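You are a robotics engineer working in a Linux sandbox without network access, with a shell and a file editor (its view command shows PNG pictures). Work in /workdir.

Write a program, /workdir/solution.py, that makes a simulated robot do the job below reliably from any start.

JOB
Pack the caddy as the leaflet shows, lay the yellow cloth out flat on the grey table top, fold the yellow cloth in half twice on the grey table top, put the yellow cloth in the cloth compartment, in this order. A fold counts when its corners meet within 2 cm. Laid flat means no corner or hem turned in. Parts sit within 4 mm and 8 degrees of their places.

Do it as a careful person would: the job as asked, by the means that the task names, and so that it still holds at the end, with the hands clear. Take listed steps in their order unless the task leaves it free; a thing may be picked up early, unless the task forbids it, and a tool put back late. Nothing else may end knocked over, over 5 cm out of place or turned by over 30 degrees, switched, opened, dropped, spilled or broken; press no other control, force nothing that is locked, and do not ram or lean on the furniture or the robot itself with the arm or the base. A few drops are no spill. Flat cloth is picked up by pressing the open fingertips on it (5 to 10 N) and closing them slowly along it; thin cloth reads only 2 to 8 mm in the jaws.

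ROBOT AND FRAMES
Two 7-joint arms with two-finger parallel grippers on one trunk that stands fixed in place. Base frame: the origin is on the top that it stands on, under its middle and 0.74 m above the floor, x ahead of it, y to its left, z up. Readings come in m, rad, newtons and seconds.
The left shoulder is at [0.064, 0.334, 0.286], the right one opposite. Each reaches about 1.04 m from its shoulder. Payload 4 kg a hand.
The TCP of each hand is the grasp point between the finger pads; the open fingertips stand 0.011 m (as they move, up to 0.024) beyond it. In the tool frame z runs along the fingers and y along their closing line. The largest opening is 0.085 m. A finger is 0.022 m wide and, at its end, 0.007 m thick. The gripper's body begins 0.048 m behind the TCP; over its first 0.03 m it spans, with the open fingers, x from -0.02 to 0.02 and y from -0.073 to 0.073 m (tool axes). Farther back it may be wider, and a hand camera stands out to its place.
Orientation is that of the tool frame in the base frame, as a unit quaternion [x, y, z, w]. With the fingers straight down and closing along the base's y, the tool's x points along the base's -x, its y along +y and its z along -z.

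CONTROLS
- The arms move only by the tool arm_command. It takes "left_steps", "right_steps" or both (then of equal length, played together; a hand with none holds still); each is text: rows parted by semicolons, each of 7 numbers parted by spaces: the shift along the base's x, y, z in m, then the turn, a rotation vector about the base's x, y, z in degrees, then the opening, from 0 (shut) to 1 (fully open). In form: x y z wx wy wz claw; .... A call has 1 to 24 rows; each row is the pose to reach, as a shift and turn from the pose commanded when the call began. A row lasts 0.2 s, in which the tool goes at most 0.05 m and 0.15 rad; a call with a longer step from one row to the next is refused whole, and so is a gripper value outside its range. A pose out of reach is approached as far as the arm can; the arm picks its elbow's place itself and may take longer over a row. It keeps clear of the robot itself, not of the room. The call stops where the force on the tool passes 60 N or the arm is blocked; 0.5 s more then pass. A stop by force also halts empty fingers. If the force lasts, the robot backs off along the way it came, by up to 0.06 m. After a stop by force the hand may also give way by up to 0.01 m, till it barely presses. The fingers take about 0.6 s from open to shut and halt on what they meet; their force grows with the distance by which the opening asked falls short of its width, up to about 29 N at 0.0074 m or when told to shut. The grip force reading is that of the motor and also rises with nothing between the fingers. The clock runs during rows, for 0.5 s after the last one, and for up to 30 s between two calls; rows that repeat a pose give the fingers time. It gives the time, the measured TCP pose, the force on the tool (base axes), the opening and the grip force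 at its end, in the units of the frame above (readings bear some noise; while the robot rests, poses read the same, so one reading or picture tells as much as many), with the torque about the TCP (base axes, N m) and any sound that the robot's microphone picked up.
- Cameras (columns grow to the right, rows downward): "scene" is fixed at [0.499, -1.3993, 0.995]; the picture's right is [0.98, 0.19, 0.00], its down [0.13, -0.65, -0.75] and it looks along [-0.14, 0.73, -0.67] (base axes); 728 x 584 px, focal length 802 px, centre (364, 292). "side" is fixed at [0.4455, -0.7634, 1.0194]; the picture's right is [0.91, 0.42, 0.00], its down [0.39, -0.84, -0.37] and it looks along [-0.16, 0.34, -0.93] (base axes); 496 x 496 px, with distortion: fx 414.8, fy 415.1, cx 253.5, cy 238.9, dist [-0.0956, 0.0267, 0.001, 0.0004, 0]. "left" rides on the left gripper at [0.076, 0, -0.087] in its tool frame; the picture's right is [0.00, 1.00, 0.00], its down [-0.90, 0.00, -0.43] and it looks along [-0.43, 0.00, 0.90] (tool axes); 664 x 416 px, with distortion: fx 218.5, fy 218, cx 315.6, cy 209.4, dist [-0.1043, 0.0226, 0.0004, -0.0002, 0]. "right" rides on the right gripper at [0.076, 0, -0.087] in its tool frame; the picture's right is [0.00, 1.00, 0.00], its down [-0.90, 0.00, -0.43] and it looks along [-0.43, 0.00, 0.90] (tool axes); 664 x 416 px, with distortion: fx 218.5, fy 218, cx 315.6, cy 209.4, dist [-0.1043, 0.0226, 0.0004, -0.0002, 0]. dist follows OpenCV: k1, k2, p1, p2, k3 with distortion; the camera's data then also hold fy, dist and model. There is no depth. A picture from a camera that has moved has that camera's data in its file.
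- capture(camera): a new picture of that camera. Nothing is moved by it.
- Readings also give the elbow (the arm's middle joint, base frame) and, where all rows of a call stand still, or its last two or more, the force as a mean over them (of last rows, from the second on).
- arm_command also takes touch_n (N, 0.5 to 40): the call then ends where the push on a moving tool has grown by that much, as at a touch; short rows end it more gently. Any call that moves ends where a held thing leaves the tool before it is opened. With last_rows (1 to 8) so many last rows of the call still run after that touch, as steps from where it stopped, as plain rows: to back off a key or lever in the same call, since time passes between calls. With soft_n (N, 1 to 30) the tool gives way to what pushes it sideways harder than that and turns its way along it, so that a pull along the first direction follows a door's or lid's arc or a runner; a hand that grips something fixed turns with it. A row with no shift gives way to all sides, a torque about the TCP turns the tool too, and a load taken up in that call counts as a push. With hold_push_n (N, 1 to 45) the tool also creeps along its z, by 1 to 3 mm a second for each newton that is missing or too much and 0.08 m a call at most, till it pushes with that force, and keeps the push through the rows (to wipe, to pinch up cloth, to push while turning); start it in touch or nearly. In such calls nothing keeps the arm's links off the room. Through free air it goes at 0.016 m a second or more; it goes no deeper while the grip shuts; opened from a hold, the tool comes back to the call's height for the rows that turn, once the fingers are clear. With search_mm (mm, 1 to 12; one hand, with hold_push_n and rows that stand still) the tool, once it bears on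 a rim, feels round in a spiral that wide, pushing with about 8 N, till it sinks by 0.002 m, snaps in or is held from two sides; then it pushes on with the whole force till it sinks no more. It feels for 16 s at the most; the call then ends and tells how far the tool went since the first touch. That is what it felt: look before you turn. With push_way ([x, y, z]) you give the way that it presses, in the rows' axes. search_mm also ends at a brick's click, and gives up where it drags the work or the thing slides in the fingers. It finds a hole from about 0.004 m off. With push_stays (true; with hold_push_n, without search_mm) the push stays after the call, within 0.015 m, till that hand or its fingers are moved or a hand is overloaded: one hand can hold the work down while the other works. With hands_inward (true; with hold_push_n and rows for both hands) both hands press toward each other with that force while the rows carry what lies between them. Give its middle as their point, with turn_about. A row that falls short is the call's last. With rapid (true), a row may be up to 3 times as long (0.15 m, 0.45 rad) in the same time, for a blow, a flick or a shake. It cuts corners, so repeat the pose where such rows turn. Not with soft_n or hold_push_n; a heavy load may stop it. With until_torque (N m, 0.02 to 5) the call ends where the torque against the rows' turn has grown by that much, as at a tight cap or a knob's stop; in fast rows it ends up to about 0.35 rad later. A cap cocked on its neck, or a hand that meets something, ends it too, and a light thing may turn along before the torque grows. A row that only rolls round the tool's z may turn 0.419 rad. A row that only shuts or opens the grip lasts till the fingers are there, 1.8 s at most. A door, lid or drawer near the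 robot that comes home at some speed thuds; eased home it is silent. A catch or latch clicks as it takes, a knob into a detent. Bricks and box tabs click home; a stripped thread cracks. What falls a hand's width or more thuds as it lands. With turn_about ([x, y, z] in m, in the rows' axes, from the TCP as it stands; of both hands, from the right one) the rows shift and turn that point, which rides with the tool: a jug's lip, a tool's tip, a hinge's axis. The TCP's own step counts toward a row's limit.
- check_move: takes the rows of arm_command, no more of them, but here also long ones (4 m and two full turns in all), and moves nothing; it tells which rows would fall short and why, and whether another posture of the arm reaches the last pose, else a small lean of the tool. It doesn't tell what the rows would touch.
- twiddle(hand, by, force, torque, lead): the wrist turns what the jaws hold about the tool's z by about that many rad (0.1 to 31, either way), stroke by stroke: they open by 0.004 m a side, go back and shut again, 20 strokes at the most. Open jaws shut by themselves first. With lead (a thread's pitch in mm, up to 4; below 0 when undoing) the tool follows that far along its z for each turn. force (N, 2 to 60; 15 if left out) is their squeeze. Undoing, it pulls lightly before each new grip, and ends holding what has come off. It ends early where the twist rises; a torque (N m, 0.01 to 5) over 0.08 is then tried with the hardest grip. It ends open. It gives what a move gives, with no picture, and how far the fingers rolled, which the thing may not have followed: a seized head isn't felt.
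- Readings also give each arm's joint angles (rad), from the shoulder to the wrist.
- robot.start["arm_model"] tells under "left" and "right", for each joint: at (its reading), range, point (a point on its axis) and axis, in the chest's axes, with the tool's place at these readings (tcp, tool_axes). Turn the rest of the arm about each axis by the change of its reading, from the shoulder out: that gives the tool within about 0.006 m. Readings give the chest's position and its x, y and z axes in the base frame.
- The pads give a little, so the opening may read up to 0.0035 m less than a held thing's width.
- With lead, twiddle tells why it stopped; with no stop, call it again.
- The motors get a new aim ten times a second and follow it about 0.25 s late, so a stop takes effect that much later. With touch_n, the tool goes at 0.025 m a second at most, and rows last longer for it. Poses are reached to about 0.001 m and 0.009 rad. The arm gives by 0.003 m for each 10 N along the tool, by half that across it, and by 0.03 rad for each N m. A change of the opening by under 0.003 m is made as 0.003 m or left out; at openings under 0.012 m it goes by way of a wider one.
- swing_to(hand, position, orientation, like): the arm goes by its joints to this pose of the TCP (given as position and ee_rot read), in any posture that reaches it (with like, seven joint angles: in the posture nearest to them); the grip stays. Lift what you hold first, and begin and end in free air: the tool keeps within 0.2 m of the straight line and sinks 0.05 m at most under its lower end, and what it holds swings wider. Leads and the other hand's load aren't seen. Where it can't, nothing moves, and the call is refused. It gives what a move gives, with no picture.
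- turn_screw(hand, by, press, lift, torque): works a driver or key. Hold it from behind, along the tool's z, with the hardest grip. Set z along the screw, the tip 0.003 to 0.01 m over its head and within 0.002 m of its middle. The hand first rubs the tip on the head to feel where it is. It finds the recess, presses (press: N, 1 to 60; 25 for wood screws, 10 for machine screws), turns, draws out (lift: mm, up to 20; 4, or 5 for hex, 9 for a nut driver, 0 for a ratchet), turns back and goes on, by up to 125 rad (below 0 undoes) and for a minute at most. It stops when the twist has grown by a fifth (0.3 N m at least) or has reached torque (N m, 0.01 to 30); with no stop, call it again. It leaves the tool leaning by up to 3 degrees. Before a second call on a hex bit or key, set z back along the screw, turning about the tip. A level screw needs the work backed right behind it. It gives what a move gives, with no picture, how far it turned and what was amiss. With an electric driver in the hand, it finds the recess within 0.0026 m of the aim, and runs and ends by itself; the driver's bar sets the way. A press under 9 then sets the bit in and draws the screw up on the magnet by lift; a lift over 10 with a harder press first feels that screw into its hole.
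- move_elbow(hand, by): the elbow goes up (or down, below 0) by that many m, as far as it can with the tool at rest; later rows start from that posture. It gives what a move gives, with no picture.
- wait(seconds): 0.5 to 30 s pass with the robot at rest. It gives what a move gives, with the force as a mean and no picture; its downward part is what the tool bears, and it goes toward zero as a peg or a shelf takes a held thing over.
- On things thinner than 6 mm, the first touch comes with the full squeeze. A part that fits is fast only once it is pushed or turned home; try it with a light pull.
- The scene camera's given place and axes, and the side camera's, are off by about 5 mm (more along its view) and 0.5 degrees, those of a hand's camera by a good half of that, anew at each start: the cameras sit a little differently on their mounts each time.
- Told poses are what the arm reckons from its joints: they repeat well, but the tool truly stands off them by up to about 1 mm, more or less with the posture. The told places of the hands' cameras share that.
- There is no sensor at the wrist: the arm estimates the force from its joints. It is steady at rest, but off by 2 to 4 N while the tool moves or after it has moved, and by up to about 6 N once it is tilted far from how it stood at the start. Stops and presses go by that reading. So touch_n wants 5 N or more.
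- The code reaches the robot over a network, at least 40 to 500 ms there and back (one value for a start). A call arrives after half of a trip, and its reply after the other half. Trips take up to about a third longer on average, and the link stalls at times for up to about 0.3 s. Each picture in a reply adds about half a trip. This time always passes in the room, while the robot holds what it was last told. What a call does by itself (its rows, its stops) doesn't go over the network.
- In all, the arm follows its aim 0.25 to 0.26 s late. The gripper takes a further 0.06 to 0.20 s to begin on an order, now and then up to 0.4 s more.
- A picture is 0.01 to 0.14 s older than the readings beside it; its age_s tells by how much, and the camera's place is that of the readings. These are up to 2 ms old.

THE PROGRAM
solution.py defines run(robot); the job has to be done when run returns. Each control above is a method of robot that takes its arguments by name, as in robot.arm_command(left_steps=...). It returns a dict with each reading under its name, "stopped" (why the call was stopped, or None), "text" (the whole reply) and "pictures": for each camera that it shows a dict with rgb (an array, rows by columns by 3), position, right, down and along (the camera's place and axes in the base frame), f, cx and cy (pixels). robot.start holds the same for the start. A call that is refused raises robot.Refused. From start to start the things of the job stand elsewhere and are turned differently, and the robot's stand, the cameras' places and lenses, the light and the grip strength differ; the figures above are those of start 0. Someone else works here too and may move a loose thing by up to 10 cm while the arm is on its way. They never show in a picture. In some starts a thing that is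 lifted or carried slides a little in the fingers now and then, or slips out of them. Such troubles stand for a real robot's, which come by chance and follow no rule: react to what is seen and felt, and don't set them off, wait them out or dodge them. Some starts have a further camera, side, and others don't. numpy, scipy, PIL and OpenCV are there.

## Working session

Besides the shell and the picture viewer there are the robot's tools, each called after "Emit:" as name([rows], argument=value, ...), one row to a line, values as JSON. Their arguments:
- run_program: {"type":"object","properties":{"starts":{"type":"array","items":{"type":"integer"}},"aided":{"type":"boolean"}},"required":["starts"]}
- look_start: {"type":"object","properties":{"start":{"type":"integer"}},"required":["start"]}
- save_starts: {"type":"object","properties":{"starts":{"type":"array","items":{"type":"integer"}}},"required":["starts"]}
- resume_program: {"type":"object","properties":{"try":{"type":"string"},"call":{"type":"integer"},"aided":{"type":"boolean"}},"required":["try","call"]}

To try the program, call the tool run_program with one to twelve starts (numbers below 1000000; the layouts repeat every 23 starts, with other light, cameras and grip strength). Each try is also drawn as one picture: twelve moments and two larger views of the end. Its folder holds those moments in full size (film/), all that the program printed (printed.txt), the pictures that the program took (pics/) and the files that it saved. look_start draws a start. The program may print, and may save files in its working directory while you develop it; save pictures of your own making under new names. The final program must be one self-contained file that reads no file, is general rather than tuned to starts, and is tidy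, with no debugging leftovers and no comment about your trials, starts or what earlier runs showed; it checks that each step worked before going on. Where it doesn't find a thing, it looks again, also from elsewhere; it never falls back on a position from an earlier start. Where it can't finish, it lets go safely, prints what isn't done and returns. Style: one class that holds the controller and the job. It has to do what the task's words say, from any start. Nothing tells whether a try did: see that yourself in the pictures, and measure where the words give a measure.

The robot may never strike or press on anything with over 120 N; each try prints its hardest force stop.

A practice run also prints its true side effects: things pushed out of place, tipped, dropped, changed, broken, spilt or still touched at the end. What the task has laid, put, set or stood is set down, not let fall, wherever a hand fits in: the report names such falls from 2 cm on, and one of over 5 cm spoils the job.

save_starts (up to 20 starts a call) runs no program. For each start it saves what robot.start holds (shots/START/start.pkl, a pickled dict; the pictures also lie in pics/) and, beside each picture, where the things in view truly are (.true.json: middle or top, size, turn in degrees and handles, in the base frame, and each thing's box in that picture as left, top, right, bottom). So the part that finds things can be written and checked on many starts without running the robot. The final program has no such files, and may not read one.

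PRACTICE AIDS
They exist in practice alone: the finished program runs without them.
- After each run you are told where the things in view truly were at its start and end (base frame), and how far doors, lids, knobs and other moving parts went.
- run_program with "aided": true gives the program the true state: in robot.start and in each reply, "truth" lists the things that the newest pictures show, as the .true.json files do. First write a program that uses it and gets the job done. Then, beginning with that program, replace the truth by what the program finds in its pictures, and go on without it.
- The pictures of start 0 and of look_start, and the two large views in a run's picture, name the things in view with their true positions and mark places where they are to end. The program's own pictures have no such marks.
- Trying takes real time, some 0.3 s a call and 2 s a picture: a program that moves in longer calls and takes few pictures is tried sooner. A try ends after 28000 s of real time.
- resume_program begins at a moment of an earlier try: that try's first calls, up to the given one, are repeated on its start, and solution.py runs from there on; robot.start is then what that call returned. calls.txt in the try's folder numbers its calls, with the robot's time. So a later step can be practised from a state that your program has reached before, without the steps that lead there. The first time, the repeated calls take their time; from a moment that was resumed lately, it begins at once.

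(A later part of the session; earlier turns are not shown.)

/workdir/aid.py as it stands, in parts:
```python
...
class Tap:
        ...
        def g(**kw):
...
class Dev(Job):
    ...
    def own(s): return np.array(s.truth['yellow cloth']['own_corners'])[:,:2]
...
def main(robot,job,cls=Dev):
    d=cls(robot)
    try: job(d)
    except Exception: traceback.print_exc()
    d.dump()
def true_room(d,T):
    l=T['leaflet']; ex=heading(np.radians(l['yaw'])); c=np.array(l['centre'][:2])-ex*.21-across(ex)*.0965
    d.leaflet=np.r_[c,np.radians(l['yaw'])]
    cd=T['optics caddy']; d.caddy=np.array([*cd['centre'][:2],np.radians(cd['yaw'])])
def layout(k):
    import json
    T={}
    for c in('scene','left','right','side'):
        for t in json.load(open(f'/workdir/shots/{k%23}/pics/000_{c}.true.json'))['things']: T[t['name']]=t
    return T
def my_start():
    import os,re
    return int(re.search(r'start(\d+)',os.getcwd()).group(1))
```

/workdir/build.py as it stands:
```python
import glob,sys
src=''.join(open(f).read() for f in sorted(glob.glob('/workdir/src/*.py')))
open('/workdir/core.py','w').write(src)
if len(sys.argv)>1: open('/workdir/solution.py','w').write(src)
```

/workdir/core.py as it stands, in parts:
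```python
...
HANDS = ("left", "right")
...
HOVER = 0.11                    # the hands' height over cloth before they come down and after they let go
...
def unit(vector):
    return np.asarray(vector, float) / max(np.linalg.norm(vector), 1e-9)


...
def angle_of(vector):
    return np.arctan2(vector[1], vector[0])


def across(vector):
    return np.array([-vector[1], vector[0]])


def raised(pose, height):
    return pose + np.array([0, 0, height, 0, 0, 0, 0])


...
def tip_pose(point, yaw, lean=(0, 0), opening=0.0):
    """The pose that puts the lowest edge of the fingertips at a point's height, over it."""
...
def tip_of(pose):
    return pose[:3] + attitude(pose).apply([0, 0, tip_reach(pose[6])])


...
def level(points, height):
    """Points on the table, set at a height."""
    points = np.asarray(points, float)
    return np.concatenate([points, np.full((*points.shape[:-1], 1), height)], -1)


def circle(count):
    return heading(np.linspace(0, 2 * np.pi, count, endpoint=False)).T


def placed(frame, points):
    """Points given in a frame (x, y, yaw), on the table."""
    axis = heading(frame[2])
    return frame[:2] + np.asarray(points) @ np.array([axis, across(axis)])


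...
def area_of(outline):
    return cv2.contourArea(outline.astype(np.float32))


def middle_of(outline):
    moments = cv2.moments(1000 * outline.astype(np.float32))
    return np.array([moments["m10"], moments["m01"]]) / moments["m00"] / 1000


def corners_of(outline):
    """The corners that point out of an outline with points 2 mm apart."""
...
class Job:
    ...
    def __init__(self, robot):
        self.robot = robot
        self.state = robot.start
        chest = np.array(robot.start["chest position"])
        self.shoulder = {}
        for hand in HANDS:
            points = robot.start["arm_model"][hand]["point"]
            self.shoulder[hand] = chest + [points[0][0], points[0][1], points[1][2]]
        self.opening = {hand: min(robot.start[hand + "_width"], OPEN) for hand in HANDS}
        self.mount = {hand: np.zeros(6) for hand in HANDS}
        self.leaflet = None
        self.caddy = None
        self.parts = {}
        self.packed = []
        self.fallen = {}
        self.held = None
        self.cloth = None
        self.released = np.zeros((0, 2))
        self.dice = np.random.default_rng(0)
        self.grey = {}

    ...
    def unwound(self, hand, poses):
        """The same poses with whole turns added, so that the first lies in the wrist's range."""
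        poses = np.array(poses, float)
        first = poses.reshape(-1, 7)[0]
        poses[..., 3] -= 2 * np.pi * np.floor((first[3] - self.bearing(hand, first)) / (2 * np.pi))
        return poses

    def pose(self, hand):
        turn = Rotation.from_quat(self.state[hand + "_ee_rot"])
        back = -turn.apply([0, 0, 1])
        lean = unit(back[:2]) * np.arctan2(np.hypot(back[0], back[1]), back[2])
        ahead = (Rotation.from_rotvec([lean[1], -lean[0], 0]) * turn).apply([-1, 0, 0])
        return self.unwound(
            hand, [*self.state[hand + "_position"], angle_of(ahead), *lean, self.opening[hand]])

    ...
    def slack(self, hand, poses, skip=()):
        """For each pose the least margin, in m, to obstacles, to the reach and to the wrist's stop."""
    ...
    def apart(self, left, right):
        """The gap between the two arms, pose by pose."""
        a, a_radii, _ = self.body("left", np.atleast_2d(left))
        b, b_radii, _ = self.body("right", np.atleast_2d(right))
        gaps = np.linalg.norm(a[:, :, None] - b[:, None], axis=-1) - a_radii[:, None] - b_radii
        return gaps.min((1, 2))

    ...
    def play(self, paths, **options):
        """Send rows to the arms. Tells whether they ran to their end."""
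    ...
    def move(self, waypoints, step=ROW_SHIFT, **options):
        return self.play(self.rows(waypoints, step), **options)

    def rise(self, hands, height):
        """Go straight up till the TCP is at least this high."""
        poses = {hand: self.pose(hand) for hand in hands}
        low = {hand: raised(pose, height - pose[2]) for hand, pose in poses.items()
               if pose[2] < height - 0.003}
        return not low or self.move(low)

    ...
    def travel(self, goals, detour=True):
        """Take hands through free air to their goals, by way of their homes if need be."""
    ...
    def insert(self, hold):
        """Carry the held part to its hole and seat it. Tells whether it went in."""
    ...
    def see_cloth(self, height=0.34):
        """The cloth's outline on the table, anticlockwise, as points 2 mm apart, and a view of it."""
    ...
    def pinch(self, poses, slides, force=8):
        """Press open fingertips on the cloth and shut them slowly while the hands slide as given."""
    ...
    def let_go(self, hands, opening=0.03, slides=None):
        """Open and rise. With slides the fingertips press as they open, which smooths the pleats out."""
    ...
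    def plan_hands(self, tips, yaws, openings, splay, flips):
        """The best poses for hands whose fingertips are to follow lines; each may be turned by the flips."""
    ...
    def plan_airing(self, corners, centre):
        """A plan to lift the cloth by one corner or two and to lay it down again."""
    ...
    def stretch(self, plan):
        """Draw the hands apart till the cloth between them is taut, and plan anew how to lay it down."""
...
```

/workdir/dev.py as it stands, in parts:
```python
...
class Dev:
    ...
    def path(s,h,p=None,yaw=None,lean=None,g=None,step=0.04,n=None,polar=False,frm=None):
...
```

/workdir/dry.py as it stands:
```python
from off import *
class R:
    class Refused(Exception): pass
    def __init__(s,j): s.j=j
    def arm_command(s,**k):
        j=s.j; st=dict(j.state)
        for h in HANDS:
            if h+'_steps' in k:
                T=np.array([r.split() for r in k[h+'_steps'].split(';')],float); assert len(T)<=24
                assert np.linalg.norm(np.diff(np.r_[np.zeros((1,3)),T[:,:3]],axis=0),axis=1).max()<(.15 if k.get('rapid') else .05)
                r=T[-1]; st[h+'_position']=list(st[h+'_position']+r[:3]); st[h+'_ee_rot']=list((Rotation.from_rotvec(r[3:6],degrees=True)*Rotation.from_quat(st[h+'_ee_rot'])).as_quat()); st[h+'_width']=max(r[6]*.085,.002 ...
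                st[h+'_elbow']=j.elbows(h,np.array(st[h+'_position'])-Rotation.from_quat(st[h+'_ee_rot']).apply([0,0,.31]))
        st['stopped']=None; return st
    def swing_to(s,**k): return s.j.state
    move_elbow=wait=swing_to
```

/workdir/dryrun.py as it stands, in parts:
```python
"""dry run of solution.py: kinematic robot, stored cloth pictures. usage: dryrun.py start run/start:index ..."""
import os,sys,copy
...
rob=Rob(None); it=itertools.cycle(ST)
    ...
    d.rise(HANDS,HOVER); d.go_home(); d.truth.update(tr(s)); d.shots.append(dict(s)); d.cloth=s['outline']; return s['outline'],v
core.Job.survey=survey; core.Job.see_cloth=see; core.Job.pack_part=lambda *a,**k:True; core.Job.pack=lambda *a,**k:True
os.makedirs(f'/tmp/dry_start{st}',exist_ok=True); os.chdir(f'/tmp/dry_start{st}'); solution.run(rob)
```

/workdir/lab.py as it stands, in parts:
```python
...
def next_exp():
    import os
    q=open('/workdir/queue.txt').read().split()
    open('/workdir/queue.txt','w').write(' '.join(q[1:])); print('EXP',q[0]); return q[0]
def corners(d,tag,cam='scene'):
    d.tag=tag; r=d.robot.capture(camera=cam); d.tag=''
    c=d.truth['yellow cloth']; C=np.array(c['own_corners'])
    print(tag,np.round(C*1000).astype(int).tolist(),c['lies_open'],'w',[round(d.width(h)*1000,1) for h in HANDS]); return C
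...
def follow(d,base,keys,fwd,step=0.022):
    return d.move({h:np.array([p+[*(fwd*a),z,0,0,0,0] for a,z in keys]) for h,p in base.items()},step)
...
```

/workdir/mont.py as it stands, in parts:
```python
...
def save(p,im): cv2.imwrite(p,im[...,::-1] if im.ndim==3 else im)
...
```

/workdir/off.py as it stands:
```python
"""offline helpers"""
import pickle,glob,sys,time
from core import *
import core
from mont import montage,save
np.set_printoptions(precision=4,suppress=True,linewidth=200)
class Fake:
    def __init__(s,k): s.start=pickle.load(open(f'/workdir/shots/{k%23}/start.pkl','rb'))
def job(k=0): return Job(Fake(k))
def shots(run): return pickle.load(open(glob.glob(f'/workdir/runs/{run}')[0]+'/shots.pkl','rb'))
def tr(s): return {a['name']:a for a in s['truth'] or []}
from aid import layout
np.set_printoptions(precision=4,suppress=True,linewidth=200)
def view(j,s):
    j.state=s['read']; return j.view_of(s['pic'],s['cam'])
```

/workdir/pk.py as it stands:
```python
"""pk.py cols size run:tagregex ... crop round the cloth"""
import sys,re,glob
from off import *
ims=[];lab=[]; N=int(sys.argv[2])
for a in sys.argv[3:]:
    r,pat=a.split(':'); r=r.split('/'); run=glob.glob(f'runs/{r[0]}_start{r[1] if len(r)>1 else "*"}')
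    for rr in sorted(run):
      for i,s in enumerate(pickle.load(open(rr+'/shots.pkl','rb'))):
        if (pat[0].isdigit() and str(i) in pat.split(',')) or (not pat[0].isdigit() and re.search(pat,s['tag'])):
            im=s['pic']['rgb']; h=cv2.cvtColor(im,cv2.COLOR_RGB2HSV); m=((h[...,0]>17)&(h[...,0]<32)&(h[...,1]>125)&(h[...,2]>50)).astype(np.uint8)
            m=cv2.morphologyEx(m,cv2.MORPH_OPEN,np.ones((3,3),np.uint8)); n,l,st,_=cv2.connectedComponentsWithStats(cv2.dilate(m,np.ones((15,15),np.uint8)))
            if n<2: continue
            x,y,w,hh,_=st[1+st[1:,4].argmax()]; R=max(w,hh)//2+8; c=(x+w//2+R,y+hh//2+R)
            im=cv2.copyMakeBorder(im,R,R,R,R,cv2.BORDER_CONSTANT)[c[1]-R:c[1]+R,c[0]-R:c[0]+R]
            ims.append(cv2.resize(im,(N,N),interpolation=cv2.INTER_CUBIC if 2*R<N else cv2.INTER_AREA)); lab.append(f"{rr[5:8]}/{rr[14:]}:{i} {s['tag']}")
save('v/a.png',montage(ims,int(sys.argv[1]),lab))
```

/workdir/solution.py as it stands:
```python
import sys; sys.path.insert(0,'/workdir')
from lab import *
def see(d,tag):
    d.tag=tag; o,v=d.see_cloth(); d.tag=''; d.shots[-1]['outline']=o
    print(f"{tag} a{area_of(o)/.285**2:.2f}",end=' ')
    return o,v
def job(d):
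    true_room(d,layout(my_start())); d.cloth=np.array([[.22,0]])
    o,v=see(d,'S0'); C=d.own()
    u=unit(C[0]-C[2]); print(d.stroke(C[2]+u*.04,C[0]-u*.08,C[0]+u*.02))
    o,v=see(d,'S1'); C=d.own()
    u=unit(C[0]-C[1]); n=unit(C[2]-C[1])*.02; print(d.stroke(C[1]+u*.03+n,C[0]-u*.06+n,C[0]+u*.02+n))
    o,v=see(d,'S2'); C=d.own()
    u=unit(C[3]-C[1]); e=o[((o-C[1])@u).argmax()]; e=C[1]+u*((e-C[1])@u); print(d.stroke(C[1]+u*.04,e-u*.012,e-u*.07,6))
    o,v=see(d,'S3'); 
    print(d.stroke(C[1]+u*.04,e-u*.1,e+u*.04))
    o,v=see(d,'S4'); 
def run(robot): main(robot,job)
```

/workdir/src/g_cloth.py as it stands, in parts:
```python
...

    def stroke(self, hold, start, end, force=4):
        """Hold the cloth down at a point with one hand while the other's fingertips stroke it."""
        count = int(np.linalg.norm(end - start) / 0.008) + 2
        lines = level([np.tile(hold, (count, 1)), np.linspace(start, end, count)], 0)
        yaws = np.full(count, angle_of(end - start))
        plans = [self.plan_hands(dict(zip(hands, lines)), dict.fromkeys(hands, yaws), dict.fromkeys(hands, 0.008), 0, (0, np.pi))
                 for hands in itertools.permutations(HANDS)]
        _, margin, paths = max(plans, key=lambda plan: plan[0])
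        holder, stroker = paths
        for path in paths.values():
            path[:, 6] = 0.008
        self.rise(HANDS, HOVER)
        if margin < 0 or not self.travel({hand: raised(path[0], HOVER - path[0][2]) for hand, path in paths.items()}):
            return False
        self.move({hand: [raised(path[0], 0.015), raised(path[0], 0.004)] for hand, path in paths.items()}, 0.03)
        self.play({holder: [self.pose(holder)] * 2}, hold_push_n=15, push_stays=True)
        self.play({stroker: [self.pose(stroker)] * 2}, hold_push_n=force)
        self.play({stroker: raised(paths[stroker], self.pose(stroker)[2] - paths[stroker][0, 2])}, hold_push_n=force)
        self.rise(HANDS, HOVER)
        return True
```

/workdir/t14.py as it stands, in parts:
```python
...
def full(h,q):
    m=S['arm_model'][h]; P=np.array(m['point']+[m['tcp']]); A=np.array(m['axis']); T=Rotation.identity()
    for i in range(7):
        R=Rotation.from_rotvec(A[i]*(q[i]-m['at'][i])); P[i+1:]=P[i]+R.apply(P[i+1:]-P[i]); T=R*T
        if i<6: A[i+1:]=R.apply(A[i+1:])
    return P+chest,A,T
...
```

```bash
cd /workdir && python3 - <<'E'
s=open('dryrun.py').read()
s=s.replace("core.Job.survey=survey;","_i=aid.Dev.__init__\ndef init(d,r): _i(d,r); rob.j=d\naid.Dev.__init__=init\ncore.Job.survey=survey;")
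open('dryrun.py','w').write(s)
E
python3 dryrun.py 14 037/14:13
```

```text
S0 a0.91 False
S1 a0.91 True
S2 a0.91 True
S3 a0.91 True
S4 a0.91 
```

```bash
cd /workdir && cat > /tmp/a.py <<'E'
import sys; sys.path.insert(0,'/workdir')
from off import *
from aid import true_room,layout
J=job(); true_room(J,layout(14)); s=shots('037_start14')[13]; C=np.array(tr(s)['yellow cloth']['own_corners'])[:,:2]; print(C, J.leaflet)
u=unit(C[0]-C[2]); hold,start,end=C[2]+u*.04,C[0]-u*.08,C[0]+u*.02
n=12; lines = level([np.tile(hold, (n, 1)), np.linspace(start, end, n)], 0); yaws=np.full(n,angle_of(u))
for hands in itertools.permutations(HANDS):
    sc,m,p=J.plan_hands(dict(zip(hands, lines)), dict.fromkeys(hands, yaws), dict.fromkeys(hands, 0.008), 0, (0, np.pi)); print(hands,m,[J.slack(h,p[h]).round(3) for h in hands])
E
python3 /tmp/a.py
```

```text
[[ 0.312 -0.171]
 [ 0.049 -0.163]
 [ 0.042  0.115]
 [ 0.291  0.079]] [ 0.3351 -0.0809 -0.6981]
('left', 'right') -0.024901960098876172 [array([0.002, 0.003, 0.003, 0.003, 0.003, 0.003, 0.003, 0.003, 0.003, 0.003, 0.003, 0.003]), array([0.047, 0.047, 0.046, 0.046, 0.047, 0.047, 0.048, 0.049, 0.05 , 0.052, 0.054, 0.056])]
('right', 'left') -0.052265385572554036 [array([0.002, 0.003, 0.003, 0.003, 0.003, 0.003, 0.003, 0.003, 0.003, 0.003, 0.003, 0.003]), array([0.055, 0.053, 0.052, 0.051, 0.052, 0.053, 0.054, 0.054, 0.055, 0.056, 0.057, 0.058])]
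```

```bash
cd /workdir && python3 - <<'E'
p='src/g_cloth.py'; s=open(p).read()
a=s.index('    def stroke(self')
s=s[:a]+'''    def stances(self, hand, start, end):
        """The best pairs of poses that put shut fingertips on the table at both ends of a line, with their margins."""
        leans = np.r_[[(0, 0)], 0.25 * circle(8), 0.5 * circle(8)]
        paths = np.array([self.unwound(hand, [tip_pose(level(point, 0), yaw, lean) for point in (start, end)])
                          for yaw in angle_of(end - start) + np.arange(4) * np.pi / 2 for lean in leans])
        slack = self.slack(hand, paths.reshape(-1, 7)).reshape(-1, 2).min(1)
        best = np.argsort(0.01 * np.linalg.norm(paths[:, 0, 4:6], axis=1) - np.minimum(slack, 0.02))[:20]
        return zip(paths[best], slack[best])

    def stroke(self, hold, start, end, force=4):
        """Hold the cloth down at a point with one hand while the other's fingertips stroke it."""
        plans = []
        for holder, stroker in itertools.permutations(HANDS):
            for pair in itertools.product(self.stances(holder, hold, hold), self.stances(stroker, start, end)):
                paths = {holder: pair[0][0], stroker: pair[1][0]}
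                margin = min(pair[0][1], pair[1][1], self.apart(paths["left"], paths["right"]).min() - 0.01)
                plans.append((min(margin, 0.015) - 0.005 * sum(np.linalg.norm(path[0, 4:6]) for path in paths.values()), paths))
        score, paths = max(plans, key=lambda plan: plan[0])
        holder, stroker = paths
        self.rise(HANDS, HOVER)
        if score < -0.005 or not self.travel({hand: raised(path[0], HOVER - path[0][2]) for hand, path in paths.items()}):
            return False
        self.move({hand: [raised(path[0], 0.015), raised(path[0], 0.004)] for hand, path in paths.items()}, 0.03)
        self.play({holder: [self.pose(holder)] * 2}, hold_push_n=15, push_stays=True)
        self.play({stroker: [self.pose(stroker)] * 2}, hold_push_n=force)
        self.move({stroker: self.pose(stroker) + paths[stroker][1] - paths[stroker][0]}, 0.01, hold_push_n=force)
        self.rise(HANDS, HOVER)
        return True
'''
open(p,'w').write(s)
E
python3 build.py; time python3 dryrun.py 14 037/14:13
```

```text
S0 a0.91 True
S1 a0.91 True
S2 a0.91 True
S3 a0.91 True
S4 a0.91 
real	0m1.127s
user	0m1.287s
sys	0m0.044s
```

Emit:
resume_program(try="037_start14", call=83, aided=true)

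```text
start 14: the program ran to its end; ended at 295 s after 48 calls; force stops 0; side effects: none; picture: runs/038_start14/film.png
truly, at the start (base frame, m): optics caddy middle [0.485, -0.4, 0.014], turned -44.0 degrees; air blower middle [0.571, -0.626, 0.049], turned -153.0 degrees; lens cleaner bottle middle [0.343, -0.595, 0.044], turned -175.0 degrees; swab tube middle [0.519, -0.694, 0.04], turned 105.0 degrees; lens brush middle [0.416, -0.567, 0.037], turned -106.0 degrees; magnifying loupe middle [0.265, -0.398, 0.022], turned 43.0 degrees; blue cover glass pot middle [0.552, -0.766, 0.018], turned 135.0 degrees; orange cover glass pot middle [0.322, -0.508, 0.018], turned -165.0 degrees; yellow cloth middle [0.192, -0.175, 0.017], its own corners [[0.122, -0.129, 0.001], [0.193, -0.181, 0.001], [0.316, -0.208, 0.001], [0.193, -0.228, 0.001]], 21% lying open; grey table top top [0.354, -0.212, 0.0], turned -45.0 degrees; cloth compartment top [0.44, -0.357, 0.006], turned -44.0 degrees; leaflet middle [0.558, -0.142, 0.133], turned -40.0 degrees
truly, at the end (base frame, m): optics caddy middle [0.485, -0.4, 0.014], turned -44.0 degrees; air blower middle [0.571, -0.626, 0.049], turned -153.0 degrees; lens cleaner bottle middle [0.343, -0.595, 0.044], turned -175.0 degrees; swab tube middle [0.519, -0.694, 0.04], turned 105.0 degrees; lens brush middle [0.416, -0.567, 0.037], turned -106.0 degrees; magnifying loupe middle [0.265, -0.398, 0.022], turned 43.0 degrees; blue cover glass pot middle [0.552, -0.766, 0.018], turned 135.0 degrees; orange cover glass pot middle [0.322, -0.508, 0.018], turned -165.0 degrees; yellow cloth middle [0.261, -0.01, 0.003], its own corners [[0.384, -0.145, 0.001], [0.115, -0.14, 0.004], [0.135, 0.123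, 0.002], [0.346, 0.069, 0.001]], 78% lying open; grey table top top [0.354, -0.212, 0.0], turned -45.0 degrees; cloth compartment top [0.44, -0.357, 0.006], turned -44.0 degrees
S0 a0.89 True
S1 a0.70 True
S2 a0.75 True
S3 a0.70 True
S4 a0.77
```

```bash
cd /workdir && python3 sv.py 5 320 038; grep -v swing runs/038_start14/log.txt | sed -n 1,40p | cut -c1-150
```

```text
[1]  t=191 rt=1 l n=1 p=[0.2987, 0.1661, 0.3597] F=[-0.2, 0.5, -0.5] w=0.0396 g=0.1 q=[0.1, -0.0, -0.4, 1.7, -0.0, 1.5, 0.9] ev=0.27 
[2]  t=192 rt=1 r n=1 p=[0.2083, -0.0109, 0.3399] F=[1.7, 0.8, -0.8] w=0.0852 g=0.0 q=[1.0, 0.1, -0.1, 1.6, 0.0, 1.4, -0.4] ev=-0.15 
[3] cap 0 right S0 ([[0.312, -0.171, 0.001], [0.049, -0.163, 0.002], [0.042, 0.115, 0.001], [0.291, 0.079, 0.001]], 0.92)
[4]  t=199 rt=8 l n=24 p=[0.075, 0.0861, 0.1099] F=[2.1, 2.4, 2.5] w=0.0 g=25.3 q=[0.6, 0.4, -0.7, 2.4, 0.0, 0.5, 1.8] ev=0.31 
[4]  t=199 rt=8 r n=24 p=[0.2564, -0.1133, 0.11] F=[1.7, 0.3, 0.0] w=0.0 g=23.8 q=[0.7, 0.3, -0.1, 2.3, 0.1, 0.6, 1.4] ev=-0.06 
[5]  t=200 rt=3 l n=4 p=[0.0759, 0.0868, 0.0296] F=[1.3, 1.1, 2.2] w=0.0 g=25.1 q=[0.8, 0.6, -0.5, 2.4, 0.2, 0.2, 1.7] ev=0.27 
[5]  t=200 rt=3 r n=4 p=[0.2576, -0.1127, 0.0272] F=[-0.3, 1.4, -0.7] w=0.0 g=23.3 q=[0.8, 0.6, -0.1, 2.3, 0.2, 0.2, 1.3] ev=0.03 
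[6]  t=202 rt=5 l n=2 p=[0.0747, 0.0857, 0.0267] F=[1.7, 1.8, 3.0] w=0.0 g=25.5 q=[0.9, 0.6, -0.5, 2.5, 0.2, 0.2, 1.7] ev=0.26 
[7]  t=203 rt=4 r n=2 p=[0.2579, -0.1125, 0.0252] F=[1.1, 0.9, 2.3] w=0.0 g=23.1 q=[0.8, 0.6, -0.1, 2.3, 0.2, 0.2, 1.3] ev=0.04 
[8]  t=206 rt=12 r n=11 p=[0.3237, -0.1828, 0.0253] F=[-7.6, 9.0, 5.2] w=0.0 g=23.5 q=[0.4, 0.6, -0.1, 2.3, 0.3, 0.3, 1.6] ev=0.02 
[9]  t=207 rt=4 l n=2 p=[0.0733, 0.0868, 0.1051] F=[2.0, 1.2, 0.2] w=0.0 g=24.8 q=[0.6, 0.4, -0.8, 2.4, 0.1, 0.5, 1.7] ev=0.31 
[9]  t=207 rt=4 r n=2 p=[0.3261, -0.1854, 0.1085] F=[1.1, 0.3, 0.5] w=0.0 g=23.3 q=[0.3, 0.3, -0.3, 2.2, 0.2, 0.6, 1.6] ev=-0.07 
[10]  t=208 rt=1 l n=1 p=[0.0735, 0.0861, 0.1104] F=[1.7, 2.2, -0.8] w=0.0 g=25.1 q=[0.6, 0.4, -0.8, 2.4, 0.0, 0.5, 1.8] ev=0.31 
[11]  t=211 rt=6 l n=13 p=[0.2997, 0.1664, 0.3597] F=[1.0, 2.1, 0.6] w=0.0 g=24.7 q=[0.2, -0.0, -0.4, 1.7, -0.0, 1.5, 0.9] ev=0.27 
[12]  t=214 rt=5 r n=12 p=[0.1697, -0.0348, 0.3405] F=[3.5, 0.9, 0.1] w=0.0849 g=0.0 q=[0.8, 0.0, -0.4, 1.7, 0.0, 1.4, -0.4] ev=-0.18 
[13] cap 1 right S1 ([[0.342, -0.193, 0.001], [0.094, -0.158, 0.001], [0.058, 0.101, 0.001], [0.285, 0.029, 0.001]], 0.72)
[14]  t=219 rt=5 l n=16 p=[0.2997, 0.1664, 0.3598] F=[1.1, 1.7, 0.8] w=0.0 g=25.2 q=[0.2, -0.0, -0.4, 1.7, -0.0, 1.5, 0.9] ev=0.27 
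[14]  t=219 rt=5 r n=16 p=[0.2722, -0.1486, 0.1353] F=[0.2, 0.6, -0.1] w=0.0087 g=0.0 q=[0.7, 0.2, -0.0, 2.3, 0.0, 0.6, -2.1] ev=-0.10 
[15]  t=223 rt=5 l n=15 p=[0.1202, -0.1429, 0.1096] F=[1.6, 3.3, 1.5] w=0.0 g=24.9 q=[1.0, 0.7, -0.7, 1.7, 0.6, 1.0, 1.2] ev=0.22 
[15]  t=223 rt=5 r n=15 p=[0.2799, -0.1643, 0.11] F=[0.8, 1.7, 2.3] w=0.0 g=24.9 q=[0.7, 0.3, 0.0, 2.3, -0.0, 0.5, -2.3] ev=-0.08 
[16]  t=224 rt=4 l n=4 p=[0.1211, -0.1412, 0.0276] F=[0.2, 0.5, 3.6] w=0.0 g=25.2 q=[1.1, 0.9, -0.6, 1.7, 0.7, 0.8, 1.1] ev=0.19 
[16]  t=224 rt=4 r n=4 p=[0.2799, -0.165, 0.0276] F=[1.6, -0.1, 1.7] w=0.0 g=24.9 q=[0.7, 0.5, 0.0, 2.4, -0.1, 0.2, -2.3] ev=0.02 
[17]  t=225 rt=3 l n=2 p=[0.1216, -0.1423, 0.0252] F=[-0.1, 2.4, 9.7] w=0.0 g=24.9 q=[1.1, 0.9, -0.6, 1.7, 0.7, 0.7, 1.1] ev=0.19 
[18]  t=226 rt=4 r n=2 p=[0.2796, -0.1649, 0.0269] F=[0.8, 0.4, 1.1] w=0.0 g=24.7 q=[0.7, 0.5, 0.0, 2.4, -0.1, 0.2, -2.3] ev=0.02 
[19]  t=229 rt=11 r n=9 p=[0.3575, -0.1753, 0.0253] F=[-3.3, 2.2, 4.8] w=0.0 g=24.8 q=[0.5, 0.6, 0.0, 2.2, -0.0, 0.3, -2.1] ev=0.03 
[20]  t=230 rt=3 l n=2 p=[0.1217, -0.1417, 0.1047] F=[1.0, 1.8, 0.3] w=0.0 g=25.2 q=[1.0, 0.7, -0.7, 1.7, 0.6, 0.9, 1.2] ev=0.22 
[20]  t=230 rt=3 r n=2 p=[0.3589, -0.1766, 0.109] F=[0.3, 1.7, -1.9] w=0.0 g=24.9 q=[0.5, 0.4, 0.0, 2.2, -0.0, 0.6, -2.1] ev=-0.04 
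[21]  t=231 rt=1 l n=1 p=[0.1215, -0.1417, 0.1098] F=[0.6, 1.6, 1.3] w=0.0 g=25.2 q=[1.0, 0.7, -0.7, 1.7, 0.6, 0.9, 1.2] ev=0.22 
[22]  t=234 rt=5 l n=13 p=[0.2995, 0.1665, 0.3601] F=[1.1, 0.4, 0.8] w=0.0 g=24.8 q=[0.2, -0.1, -0.4, 1.7, -0.0, 1.4, 0.9] ev=0.27 
[23]  t=239 rt=6 r n=18 p=[0.1893, -0.0571, 0.3402] F=[1.7, 0.8, -0.5] w=0.0849 g=0.0 q=[0.6, -0.0, -0.5, 1.8, -0.0, 1.4, -0.3] ev=-0.20 
[24] cap 2 right S2 ([[0.372, -0.197, 0.001], [0.097, -0.162, 0.001], [0.067, 0.074, 0.001], [0.3, 0.033, 0.001]], 0.77)
[25]  t=243 rt=4 l n=13 p=[0.2994, 0.1664, 0.3597] F=[1.3, 0.9, 0.3] w=0.0 g=25.1 q=[0.2, -0.1, -0.4, 1.7, -0.0, 1.4, 0.9] ev=0.27 
[25]  t=243 rt=4 r n=13 p=[0.3465, -0.3738, 0.3602] F=[0.0, 2.6, 1.0] w=0.0849 g=0.0 q=[0.0, -0.1, 0.2, 1.7, 0.0, 1.5, -0.8] ev=-0.21 
[26]  t=247 rt=5 l n=15 p=[0.1258, -0.1342, 0.2001] F=[0.5, 1.9, 1.4] w=0.0 g=25.5 q=[0.9, 0.6, -0.8, 1.6, 0.5, 1.2, 1.3] ev=0.25 
[26]  t=247 rt=5 r n=15 p=[0.3615, -0.3482, 0.3478] F=[0.1, 0.0, 1.4] w=0.0789 g=0.1 q=[0.1, -0.0, 0.1, 1.7, 0.0, 1.4, -0.8] ev=-0.20 
[27]  t=251 rt=6 l n=14 p=[0.1252, -0.1342, 0.1103] F=[1.0, 2.0, 0.2] w=0.0 g=24.6 q=[1.0, 0.7, -0.7, 1.7, 0.6, 0.9, 1.2] ev=0.23 
[27]  t=251 rt=6 r n=14 p=[0.3112, 0.044, 0.1093] F=[1.2, 0.2, 0.3] w=0.0 g=24.3 q=[0.7, 0.8, -0.4, 1.5, 0.2, 1.2, -0.4] ev=0.10 
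[28]  t=252 rt=4 l n=4 p=[0.1257, -0.1343, 0.0272] F=[0.4, 2.0, 1.0] w=0.0 g=25.3 q=[1.0, 0.9, -0.6, 1.8, 0.7, 0.8, 1.1] ev=0.20 
[28]  t=252 rt=4 r n=4 p=[0.3117, 0.0438, 0.0303] F=[-0.4, 1.7, 1.3] w=0.0 g=23.7 q=[0.7, 0.9, -0.4, 1.6, 0.3, 1.0, -0.4] ev=0.13 
[29]  t=253 rt=3 l n=2 p=[0.1265, -0.1348, 0.0248] F=[0.0, 3.5, 11.7] w=0.0 g=25.1 q=[1.0, 0.9, -0.6, 1.8, 0.7, 0.7, 1.1] ev=0.20 
```

View /workdir/v/a.png

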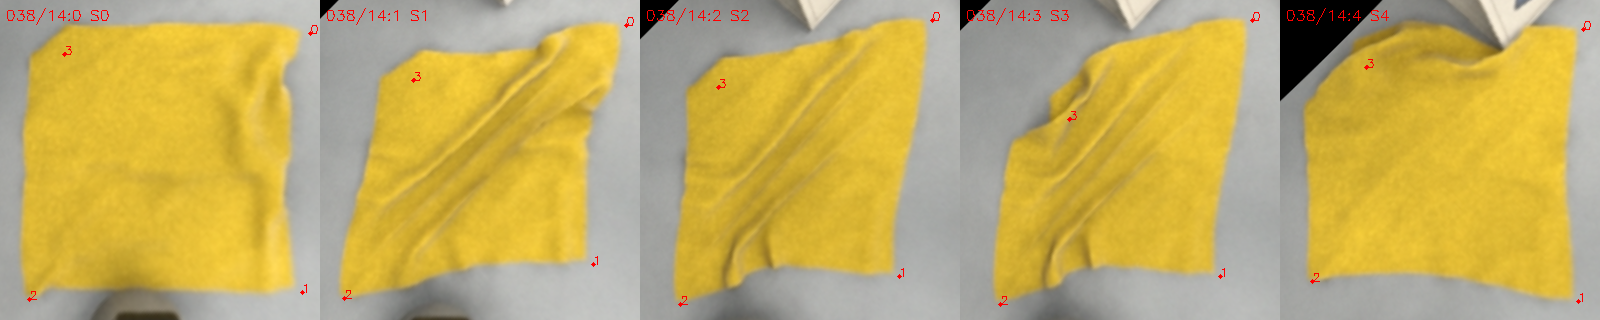

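```bash
cd /workdir && cat >> lab.py <<'E'
def see(d,tag):
    d.tag=tag; o,v=d.see_cloth(); d.tag=''; d.shots[-1]['outline']=o
    print(f"{tag} a{area_of(o)/.285**2:.2f}",end=' ')
    return o,v
def sweep(d,plan,keys,step=.022,rapid=False):
    """keys: back,height,tilt (left hand higher)"""
    tips={}; yaws={}; now={h:tip_of(d.pose(h)) for h in HANDS}; mid=(now['left']+now['right'])/2; f=plan['forward']
    half=np.linalg.norm(now['left']-now['right'])/2; side=across(f)*np.sign(across(f)@(now['left']-mid)[:2])
    for h,sg in zip(HANDS,(1,-1)):
        tips[h]=np.array([now[h]]+[[*(plan['place']-f*b+sg*side*np.sqrt(half**2-t*t/4)),z+sg*t/2] for b,z,t in keys]); yaws[h]=np.full(len(keys)+1,d.pose(h)[3])
    sc,m,p=d.plan_hands(tips,yaws,dict.fromkeys(HANDS,0),0,(0,))
    if m<0: print('margin',round(m,3),end=' ')
    p={h:q[1:] for h,q in p.items()}
    return d.move(p,step,**({'rapid':True} if rapid else {}))
def finish(d,plan):
    d.cloth=(plan["place"]-plan["forward"]*0.14)[None]
    d.let_go(HANDS,.04,{h:-placed(np.r_[0,0,plan["turned"]],g.slide) for h,g in plan["grips"].items()})
def hoist(d,plan):
    d.pinch({h:p[0] for h,p in plan["paths"].items()},{h:g.slide for h,g in plan["grips"].items()})
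    d.follow(plan,slice(1,-5),.03); plan=d.stretch(plan); d.follow(plan,slice(1,-5),.03); return plan
E
cat > solution.py <<'E'
import sys; sys.path.insert(0,'/workdir')
from lab import *
def job(d):
    e=next_exp(); true_room(d,layout(my_start())); d.cloth=np.array([[.22,0]]); d.DRAGS=(.04,)
    o,v=see(d,'S0'); C=d.own(); K=corners_of(o); pick=[min(K,key=lambda k:np.linalg.norm(k.point-C[i])) for i in (1,2)]
    plan=hoist(d,d.plan_airing(pick,middle_of(o))); print(plan['place'],plan['forward'])
    D=.275; tail=[(.035+.02,.03,0),(.025,.008,0),(0,.003,0)]
    if e=='wait':
        corners(d,'hang'); d.state=d.robot.wait(seconds=20); corners(d,'hang')
        d.play({h:d.pose(h)+np.outer([.06,-.02,.06,-.02,.06,-.02,0,0,0,0],[0,0,1,0,0,0,0]) for h in HANDS},rapid=True); corners(d,'hang')
        sweep(d,plan,[(.08,.315,0),(.10,.28,0),(.26,.14,0),(.26,.14,0)]); corners(d,'back')
        sweep(d,plan,[(.14,.26,0),(.13,.315,0),(.2,.315,0)]); corners(d,'hang')
        sweep(d,plan,[(D+.05,.315,0),(D+.045,.285,0),(D-.01,.24,0)]+tail)
    if e[:4]=='tilt':
        t=float(e[4:]); sweep(d,plan,[(D+.05,.32+abs(t)/2,t)]); corners(d,'hang')
        sweep(d,plan,[(D+.05,.285+abs(t)/2,t),(D-.0,.24+abs(t)/2,t),(D-.09,.17,t)]+tail)
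    finish(d,plan); o,v=see(d,'S1'); corners(d,'end')
def run(robot): main(robot,job)
E
for e in wait tilt0.08; do echo $e > queue.txt; python3 dryrun.py 14 037/14:13 | tail -3; done; echo "wait tilt0.08 tilt0" > queue.txt
```

```text
back [[312, -171, 1], [49, -163, 2], [42, 115, 1], [291, 79, 1]] 0.92 w [2.0, 2.0]
hang [[312, -171, 1], [49, -163, 2], [42, 115, 1], [291, 79, 1]] 0.92 w [2.0, 2.0]
margin -0.013 S1 a0.91 end [[312, -171, 1], [49, -163, 2], [42, 115, 1], [291, 79, 1]] 0.92 w [np.float64(40.0), np.float64(40.0)]
S0 a0.91 [ 0.1134 -0.0059] [-0.9659 -0.2588]
margin -0.011 hang [[312, -171, 1], [49, -163, 2], [42, 115, 1], [291, 79, 1]] 0.92 w [2.0, 2.0]
margin -0.011 S1 a0.91 end [[312, -171, 1], [49, -163, 2], [42, 115, 1], [291, 79, 1]] 0.92 w [np.float64(40.0), np.float64(40.0)]
```

Emit:
resume_program(try="037_start14", call=83, aided=true)

```text
start 14: the program ran to its end; ended at 270 s after 36 calls; force stops 0; side effects: none; picture: runs/039_start14/film.png
truly, at the start (base frame, m): optics caddy middle [0.485, -0.4, 0.014], turned -44.0 degrees; air blower middle [0.571, -0.626, 0.049], turned -153.0 degrees; lens cleaner bottle middle [0.343, -0.595, 0.044], turned -175.0 degrees; swab tube middle [0.519, -0.694, 0.04], turned 105.0 degrees; lens brush middle [0.416, -0.567, 0.037], turned -106.0 degrees; magnifying loupe middle [0.265, -0.398, 0.022], turned 43.0 degrees; blue cover glass pot middle [0.552, -0.766, 0.018], turned 135.0 degrees; orange cover glass pot middle [0.322, -0.508, 0.018], turned -165.0 degrees; yellow cloth middle [0.192, -0.175, 0.017], its own corners [[0.122, -0.129, 0.001], [0.193, -0.181, 0.001], [0.316, -0.208, 0.001], [0.193, -0.228, 0.001]], 21% lying open; grey table top top [0.354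, -0.212, 0.0], turned -45.0 degrees; cloth compartment top [0.44, -0.357, 0.006], turned -44.0 degrees; leaflet middle [0.558, -0.142, 0.133], turned -40.0 degrees
truly, at the end (base frame, m): optics caddy middle [0.485, -0.4, 0.014], turned -44.0 degrees; air blower middle [0.571, -0.626, 0.049], turned -153.0 degrees; lens cleaner bottle middle [0.343, -0.595, 0.044], turned -175.0 degrees; swab tube middle [0.519, -0.694, 0.04], turned 105.0 degrees; lens brush middle [0.416, -0.567, 0.037], turned -106.0 degrees; magnifying loupe middle [0.265, -0.398, 0.022], turned 43.0 degrees; blue cover glass pot middle [0.552, -0.766, 0.018], turned 135.0 degrees; orange cover glass pot middle [0.322, -0.508, 0.018], turned -165.0 degrees; yellow cloth middle [0.191, -0.016, 0.003], its own corners [[0.314, -0.17, 0.001], [0.056, -0.133, 0.004], [0.056, 0.123, 0.001], [0.308, 0.086, 0.001]], 92% lying open; grey table top top [0.354, -0.212, 0.0], turned -45.0 degrees; cloth compartment top [0.44, -0.357, 0.006], turned -44.0 degrees
EXP wait
S0 a0.89 [0.073 0.   ] [-1.  0.]
hang [[268, -171, 133], [219, -109, 298], [228, 94, 292], [233, 72, 114]] 0.16 w [1.5, 2.1]
hang [[271, -171, 133], [219, -109, 298], [228, 94, 292], [232, 73, 114]] 0.16 w [1.5, 2.1]
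hang [[270, -167, 127], [219, -108, 297], [228, 94, 292], [233, 76, 113]] 0.16 w [1.5, 2.1]
back [[346, -133, 13], [323, -108, 122], [329, 94, 116], [274, 79, 19]] 0.3 w [1.5, 2.1]
hang [[305, -171, 133], [263, -107, 297], [269, 94, 292], [262, 76, 114]] 0.15 w [1.5, 2.1]
S1 a0.91 end [[314, -170, 1], [56, -133, 4], [56, 123, 1], [308, 86, 1]] 0.92 w [39.9, 85.2]
```

Emit:
resume_program(try="037_start14", call=83, aided=true)

```text
start 14: the program ran to its end; ended at 240 s after 29 calls; force stops 0; side effects: none; picture: runs/040_start14/film.png
truly, at the start (base frame, m): optics caddy middle [0.485, -0.4, 0.014], turned -44.0 degrees; air blower middle [0.571, -0.626, 0.049], turned -153.0 degrees; lens cleaner bottle middle [0.343, -0.595, 0.044], turned -175.0 degrees; swab tube middle [0.519, -0.694, 0.04], turned 105.0 degrees; lens brush middle [0.416, -0.567, 0.037], turned -106.0 degrees; magnifying loupe middle [0.265, -0.398, 0.022], turned 43.0 degrees; blue cover glass pot middle [0.552, -0.766, 0.018], turned 135.0 degrees; orange cover glass pot middle [0.322, -0.508, 0.018], turned -165.0 degrees; yellow cloth middle [0.192, -0.175, 0.017], its own corners [[0.122, -0.129, 0.001], [0.193, -0.181, 0.001], [0.316, -0.208, 0.001], [0.193, -0.228, 0.001]], 21% lying open; grey table top top [0.354, -0.212, 0.0], turned -45.0 degrees; cloth compartment top [0.44, -0.357, 0.006], turned -44.0 degrees; leaflet middle [0.558, -0.142, 0.133], turned -40.0 degrees
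truly, at the end (base frame, m): optics caddy middle [0.485, -0.4, 0.014], turned -44.0 degrees; air blower middle [0.571, -0.626, 0.049], turned -153.0 degrees; lens cleaner bottle middle [0.343, -0.595, 0.044], turned -175.0 degrees; swab tube middle [0.519, -0.694, 0.04], turned 105.0 degrees; lens brush middle [0.416, -0.567, 0.037], turned -106.0 degrees; magnifying loupe middle [0.265, -0.398, 0.022], turned 43.0 degrees; blue cover glass pot middle [0.552, -0.766, 0.018], turned 135.0 degrees; orange cover glass pot middle [0.322, -0.508, 0.018], turned -165.0 degrees; yellow cloth middle [0.188, 0.005, 0.008], its own corners [[0.334, -0.103, 0.001], [0.085, -0.135, 0.003], [0.056, 0.133, 0.001], [0.293, 0.096, 0.001]], 79% lying open; grey table top top [0.354, -0.212, 0.0], turned -45.0 degrees; cloth compartment top [0.44, -0.357, 0.006], turned -44.0 degrees
EXP tilt0.08
S0 a0.89 [0.073 0.   ] [-1.  0.]
hang [[392, -48, 97], [424, -88, 291], [391, 92, 374], [401, 104, 200]] 0.14 w [1.5, 1.5]
S1 a0.77 end [[334, -103, 1], [85, -135, 3], [56, 133, 1], [293, 96, 1]] 0.79 w [39.9, 85.2]
```

```bash
cd /workdir; python3 sv.py 4 300 039:S1 040:S1; cp v/a.png v/b.png; python3 pk.py 6 260 '039:hang|back' '040:hang'; python3 -c "
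from PIL import Image
a=Image.open('v/a.png');b=Image.open('v/b.png');c=Image.new('RGB',(max(a.width,b.width),a.height+b.height));c.paste(a,(0,0));c.paste(b,(0,a.height));c.save('v/a.png')"
```

```text
(no output)
```

View /workdir/v/a.png

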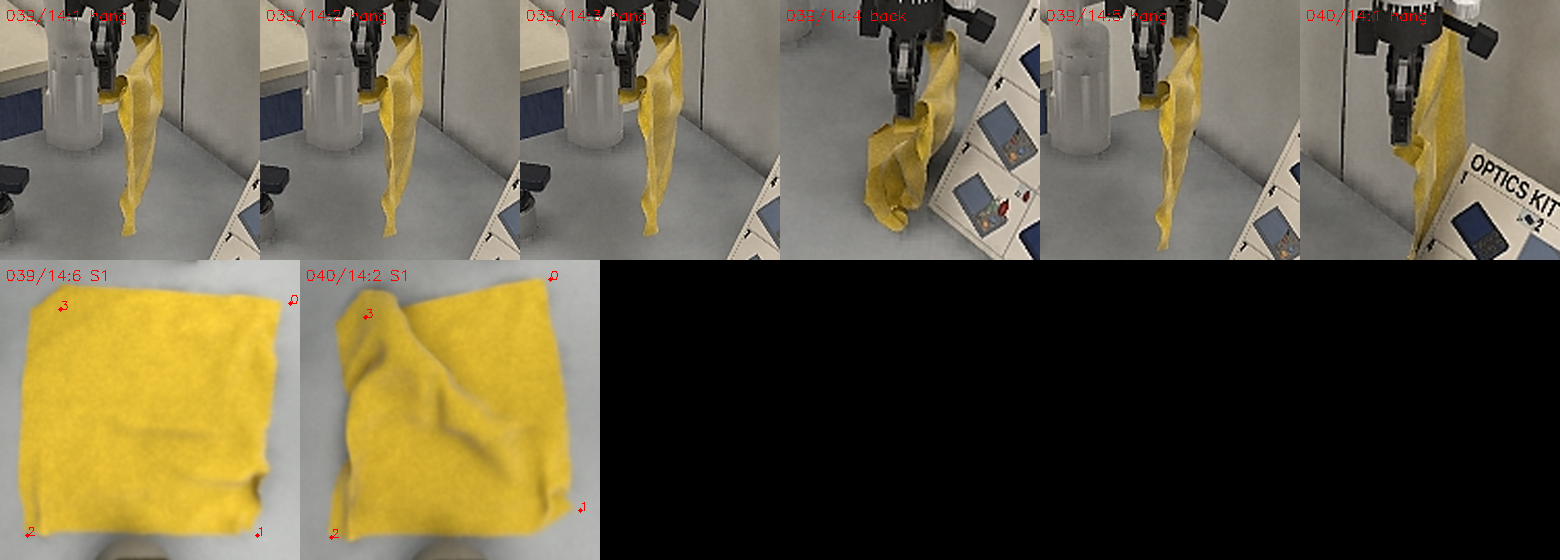

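```bash
cd /workdir && cat > /tmp/a.py <<'E'
import sys; sys.path.insert(0,'/workdir')
from off import *
S=shots('039_start14'); ims=[]
for s in (S[1],S[4]):
    p=s['pic']; im=p['rgb'].copy(); c=tr(s)['yellow cloth']; print({k:v for k,v in c.items()})
    im=cv2.resize(im,None,fx=3,fy=3,interpolation=cv2.INTER_CUBIC)
    def pr(q):
        d=np.array(q)-p['position']; return (int(3*(p['cx']+p['f']*(d@p['right'])/(d@p['along']))),int(3*(p['cy']+p['f']*(d@p['down'])/(d@p['along']))))
    for k,q in enumerate(c['own_corners']):
        cv2.circle(im,pr(q),3,(255,0,0),-1); cv2.putText(im,str(k),pr(q),0,.6,(255,0,0),1); cv2.circle(im,pr([*q[:2],0]),3,(0,0,255),-1)
    x,y=pr([.25,0,.15]); ims.append(im[max(y-330,0):y+330,x-250:x+250])
save('v/a.png',np.hstack(ims))
E
python3 /tmp/a.py
```

```text
{'name': 'yellow cloth', 'centre': [0.257, -0.018, 0.235], 'corners': [[0.268, -0.171, 0.133], [0.268, -0.171, 0.133], [0.247, 0.12, 0.304], [0.242, 0.118, 0.317]], 'top_z': 0.338, 'own_corners': [[0.268, -0.171, 0.133], [0.219, -0.109, 0.298], [0.228, 0.094, 0.292], [0.233, 0.072, 0.114]], 'lies_open': 0.16}
{'name': 'yellow cloth', 'centre': [0.337, -0.011, 0.073], 'corners': [[0.313, -0.117, 0.001], [0.367, -0.126, 0.08], [0.353, 0.12, 0.086], [0.276, 0.101, 0.002]], 'top_z': 0.162, 'own_corners': [[0.346, -0.133, 0.013], [0.323, -0.108, 0.122], [0.329, 0.094, 0.116], [0.274, 0.079, 0.019]], 'lies_open': 0.3}
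```

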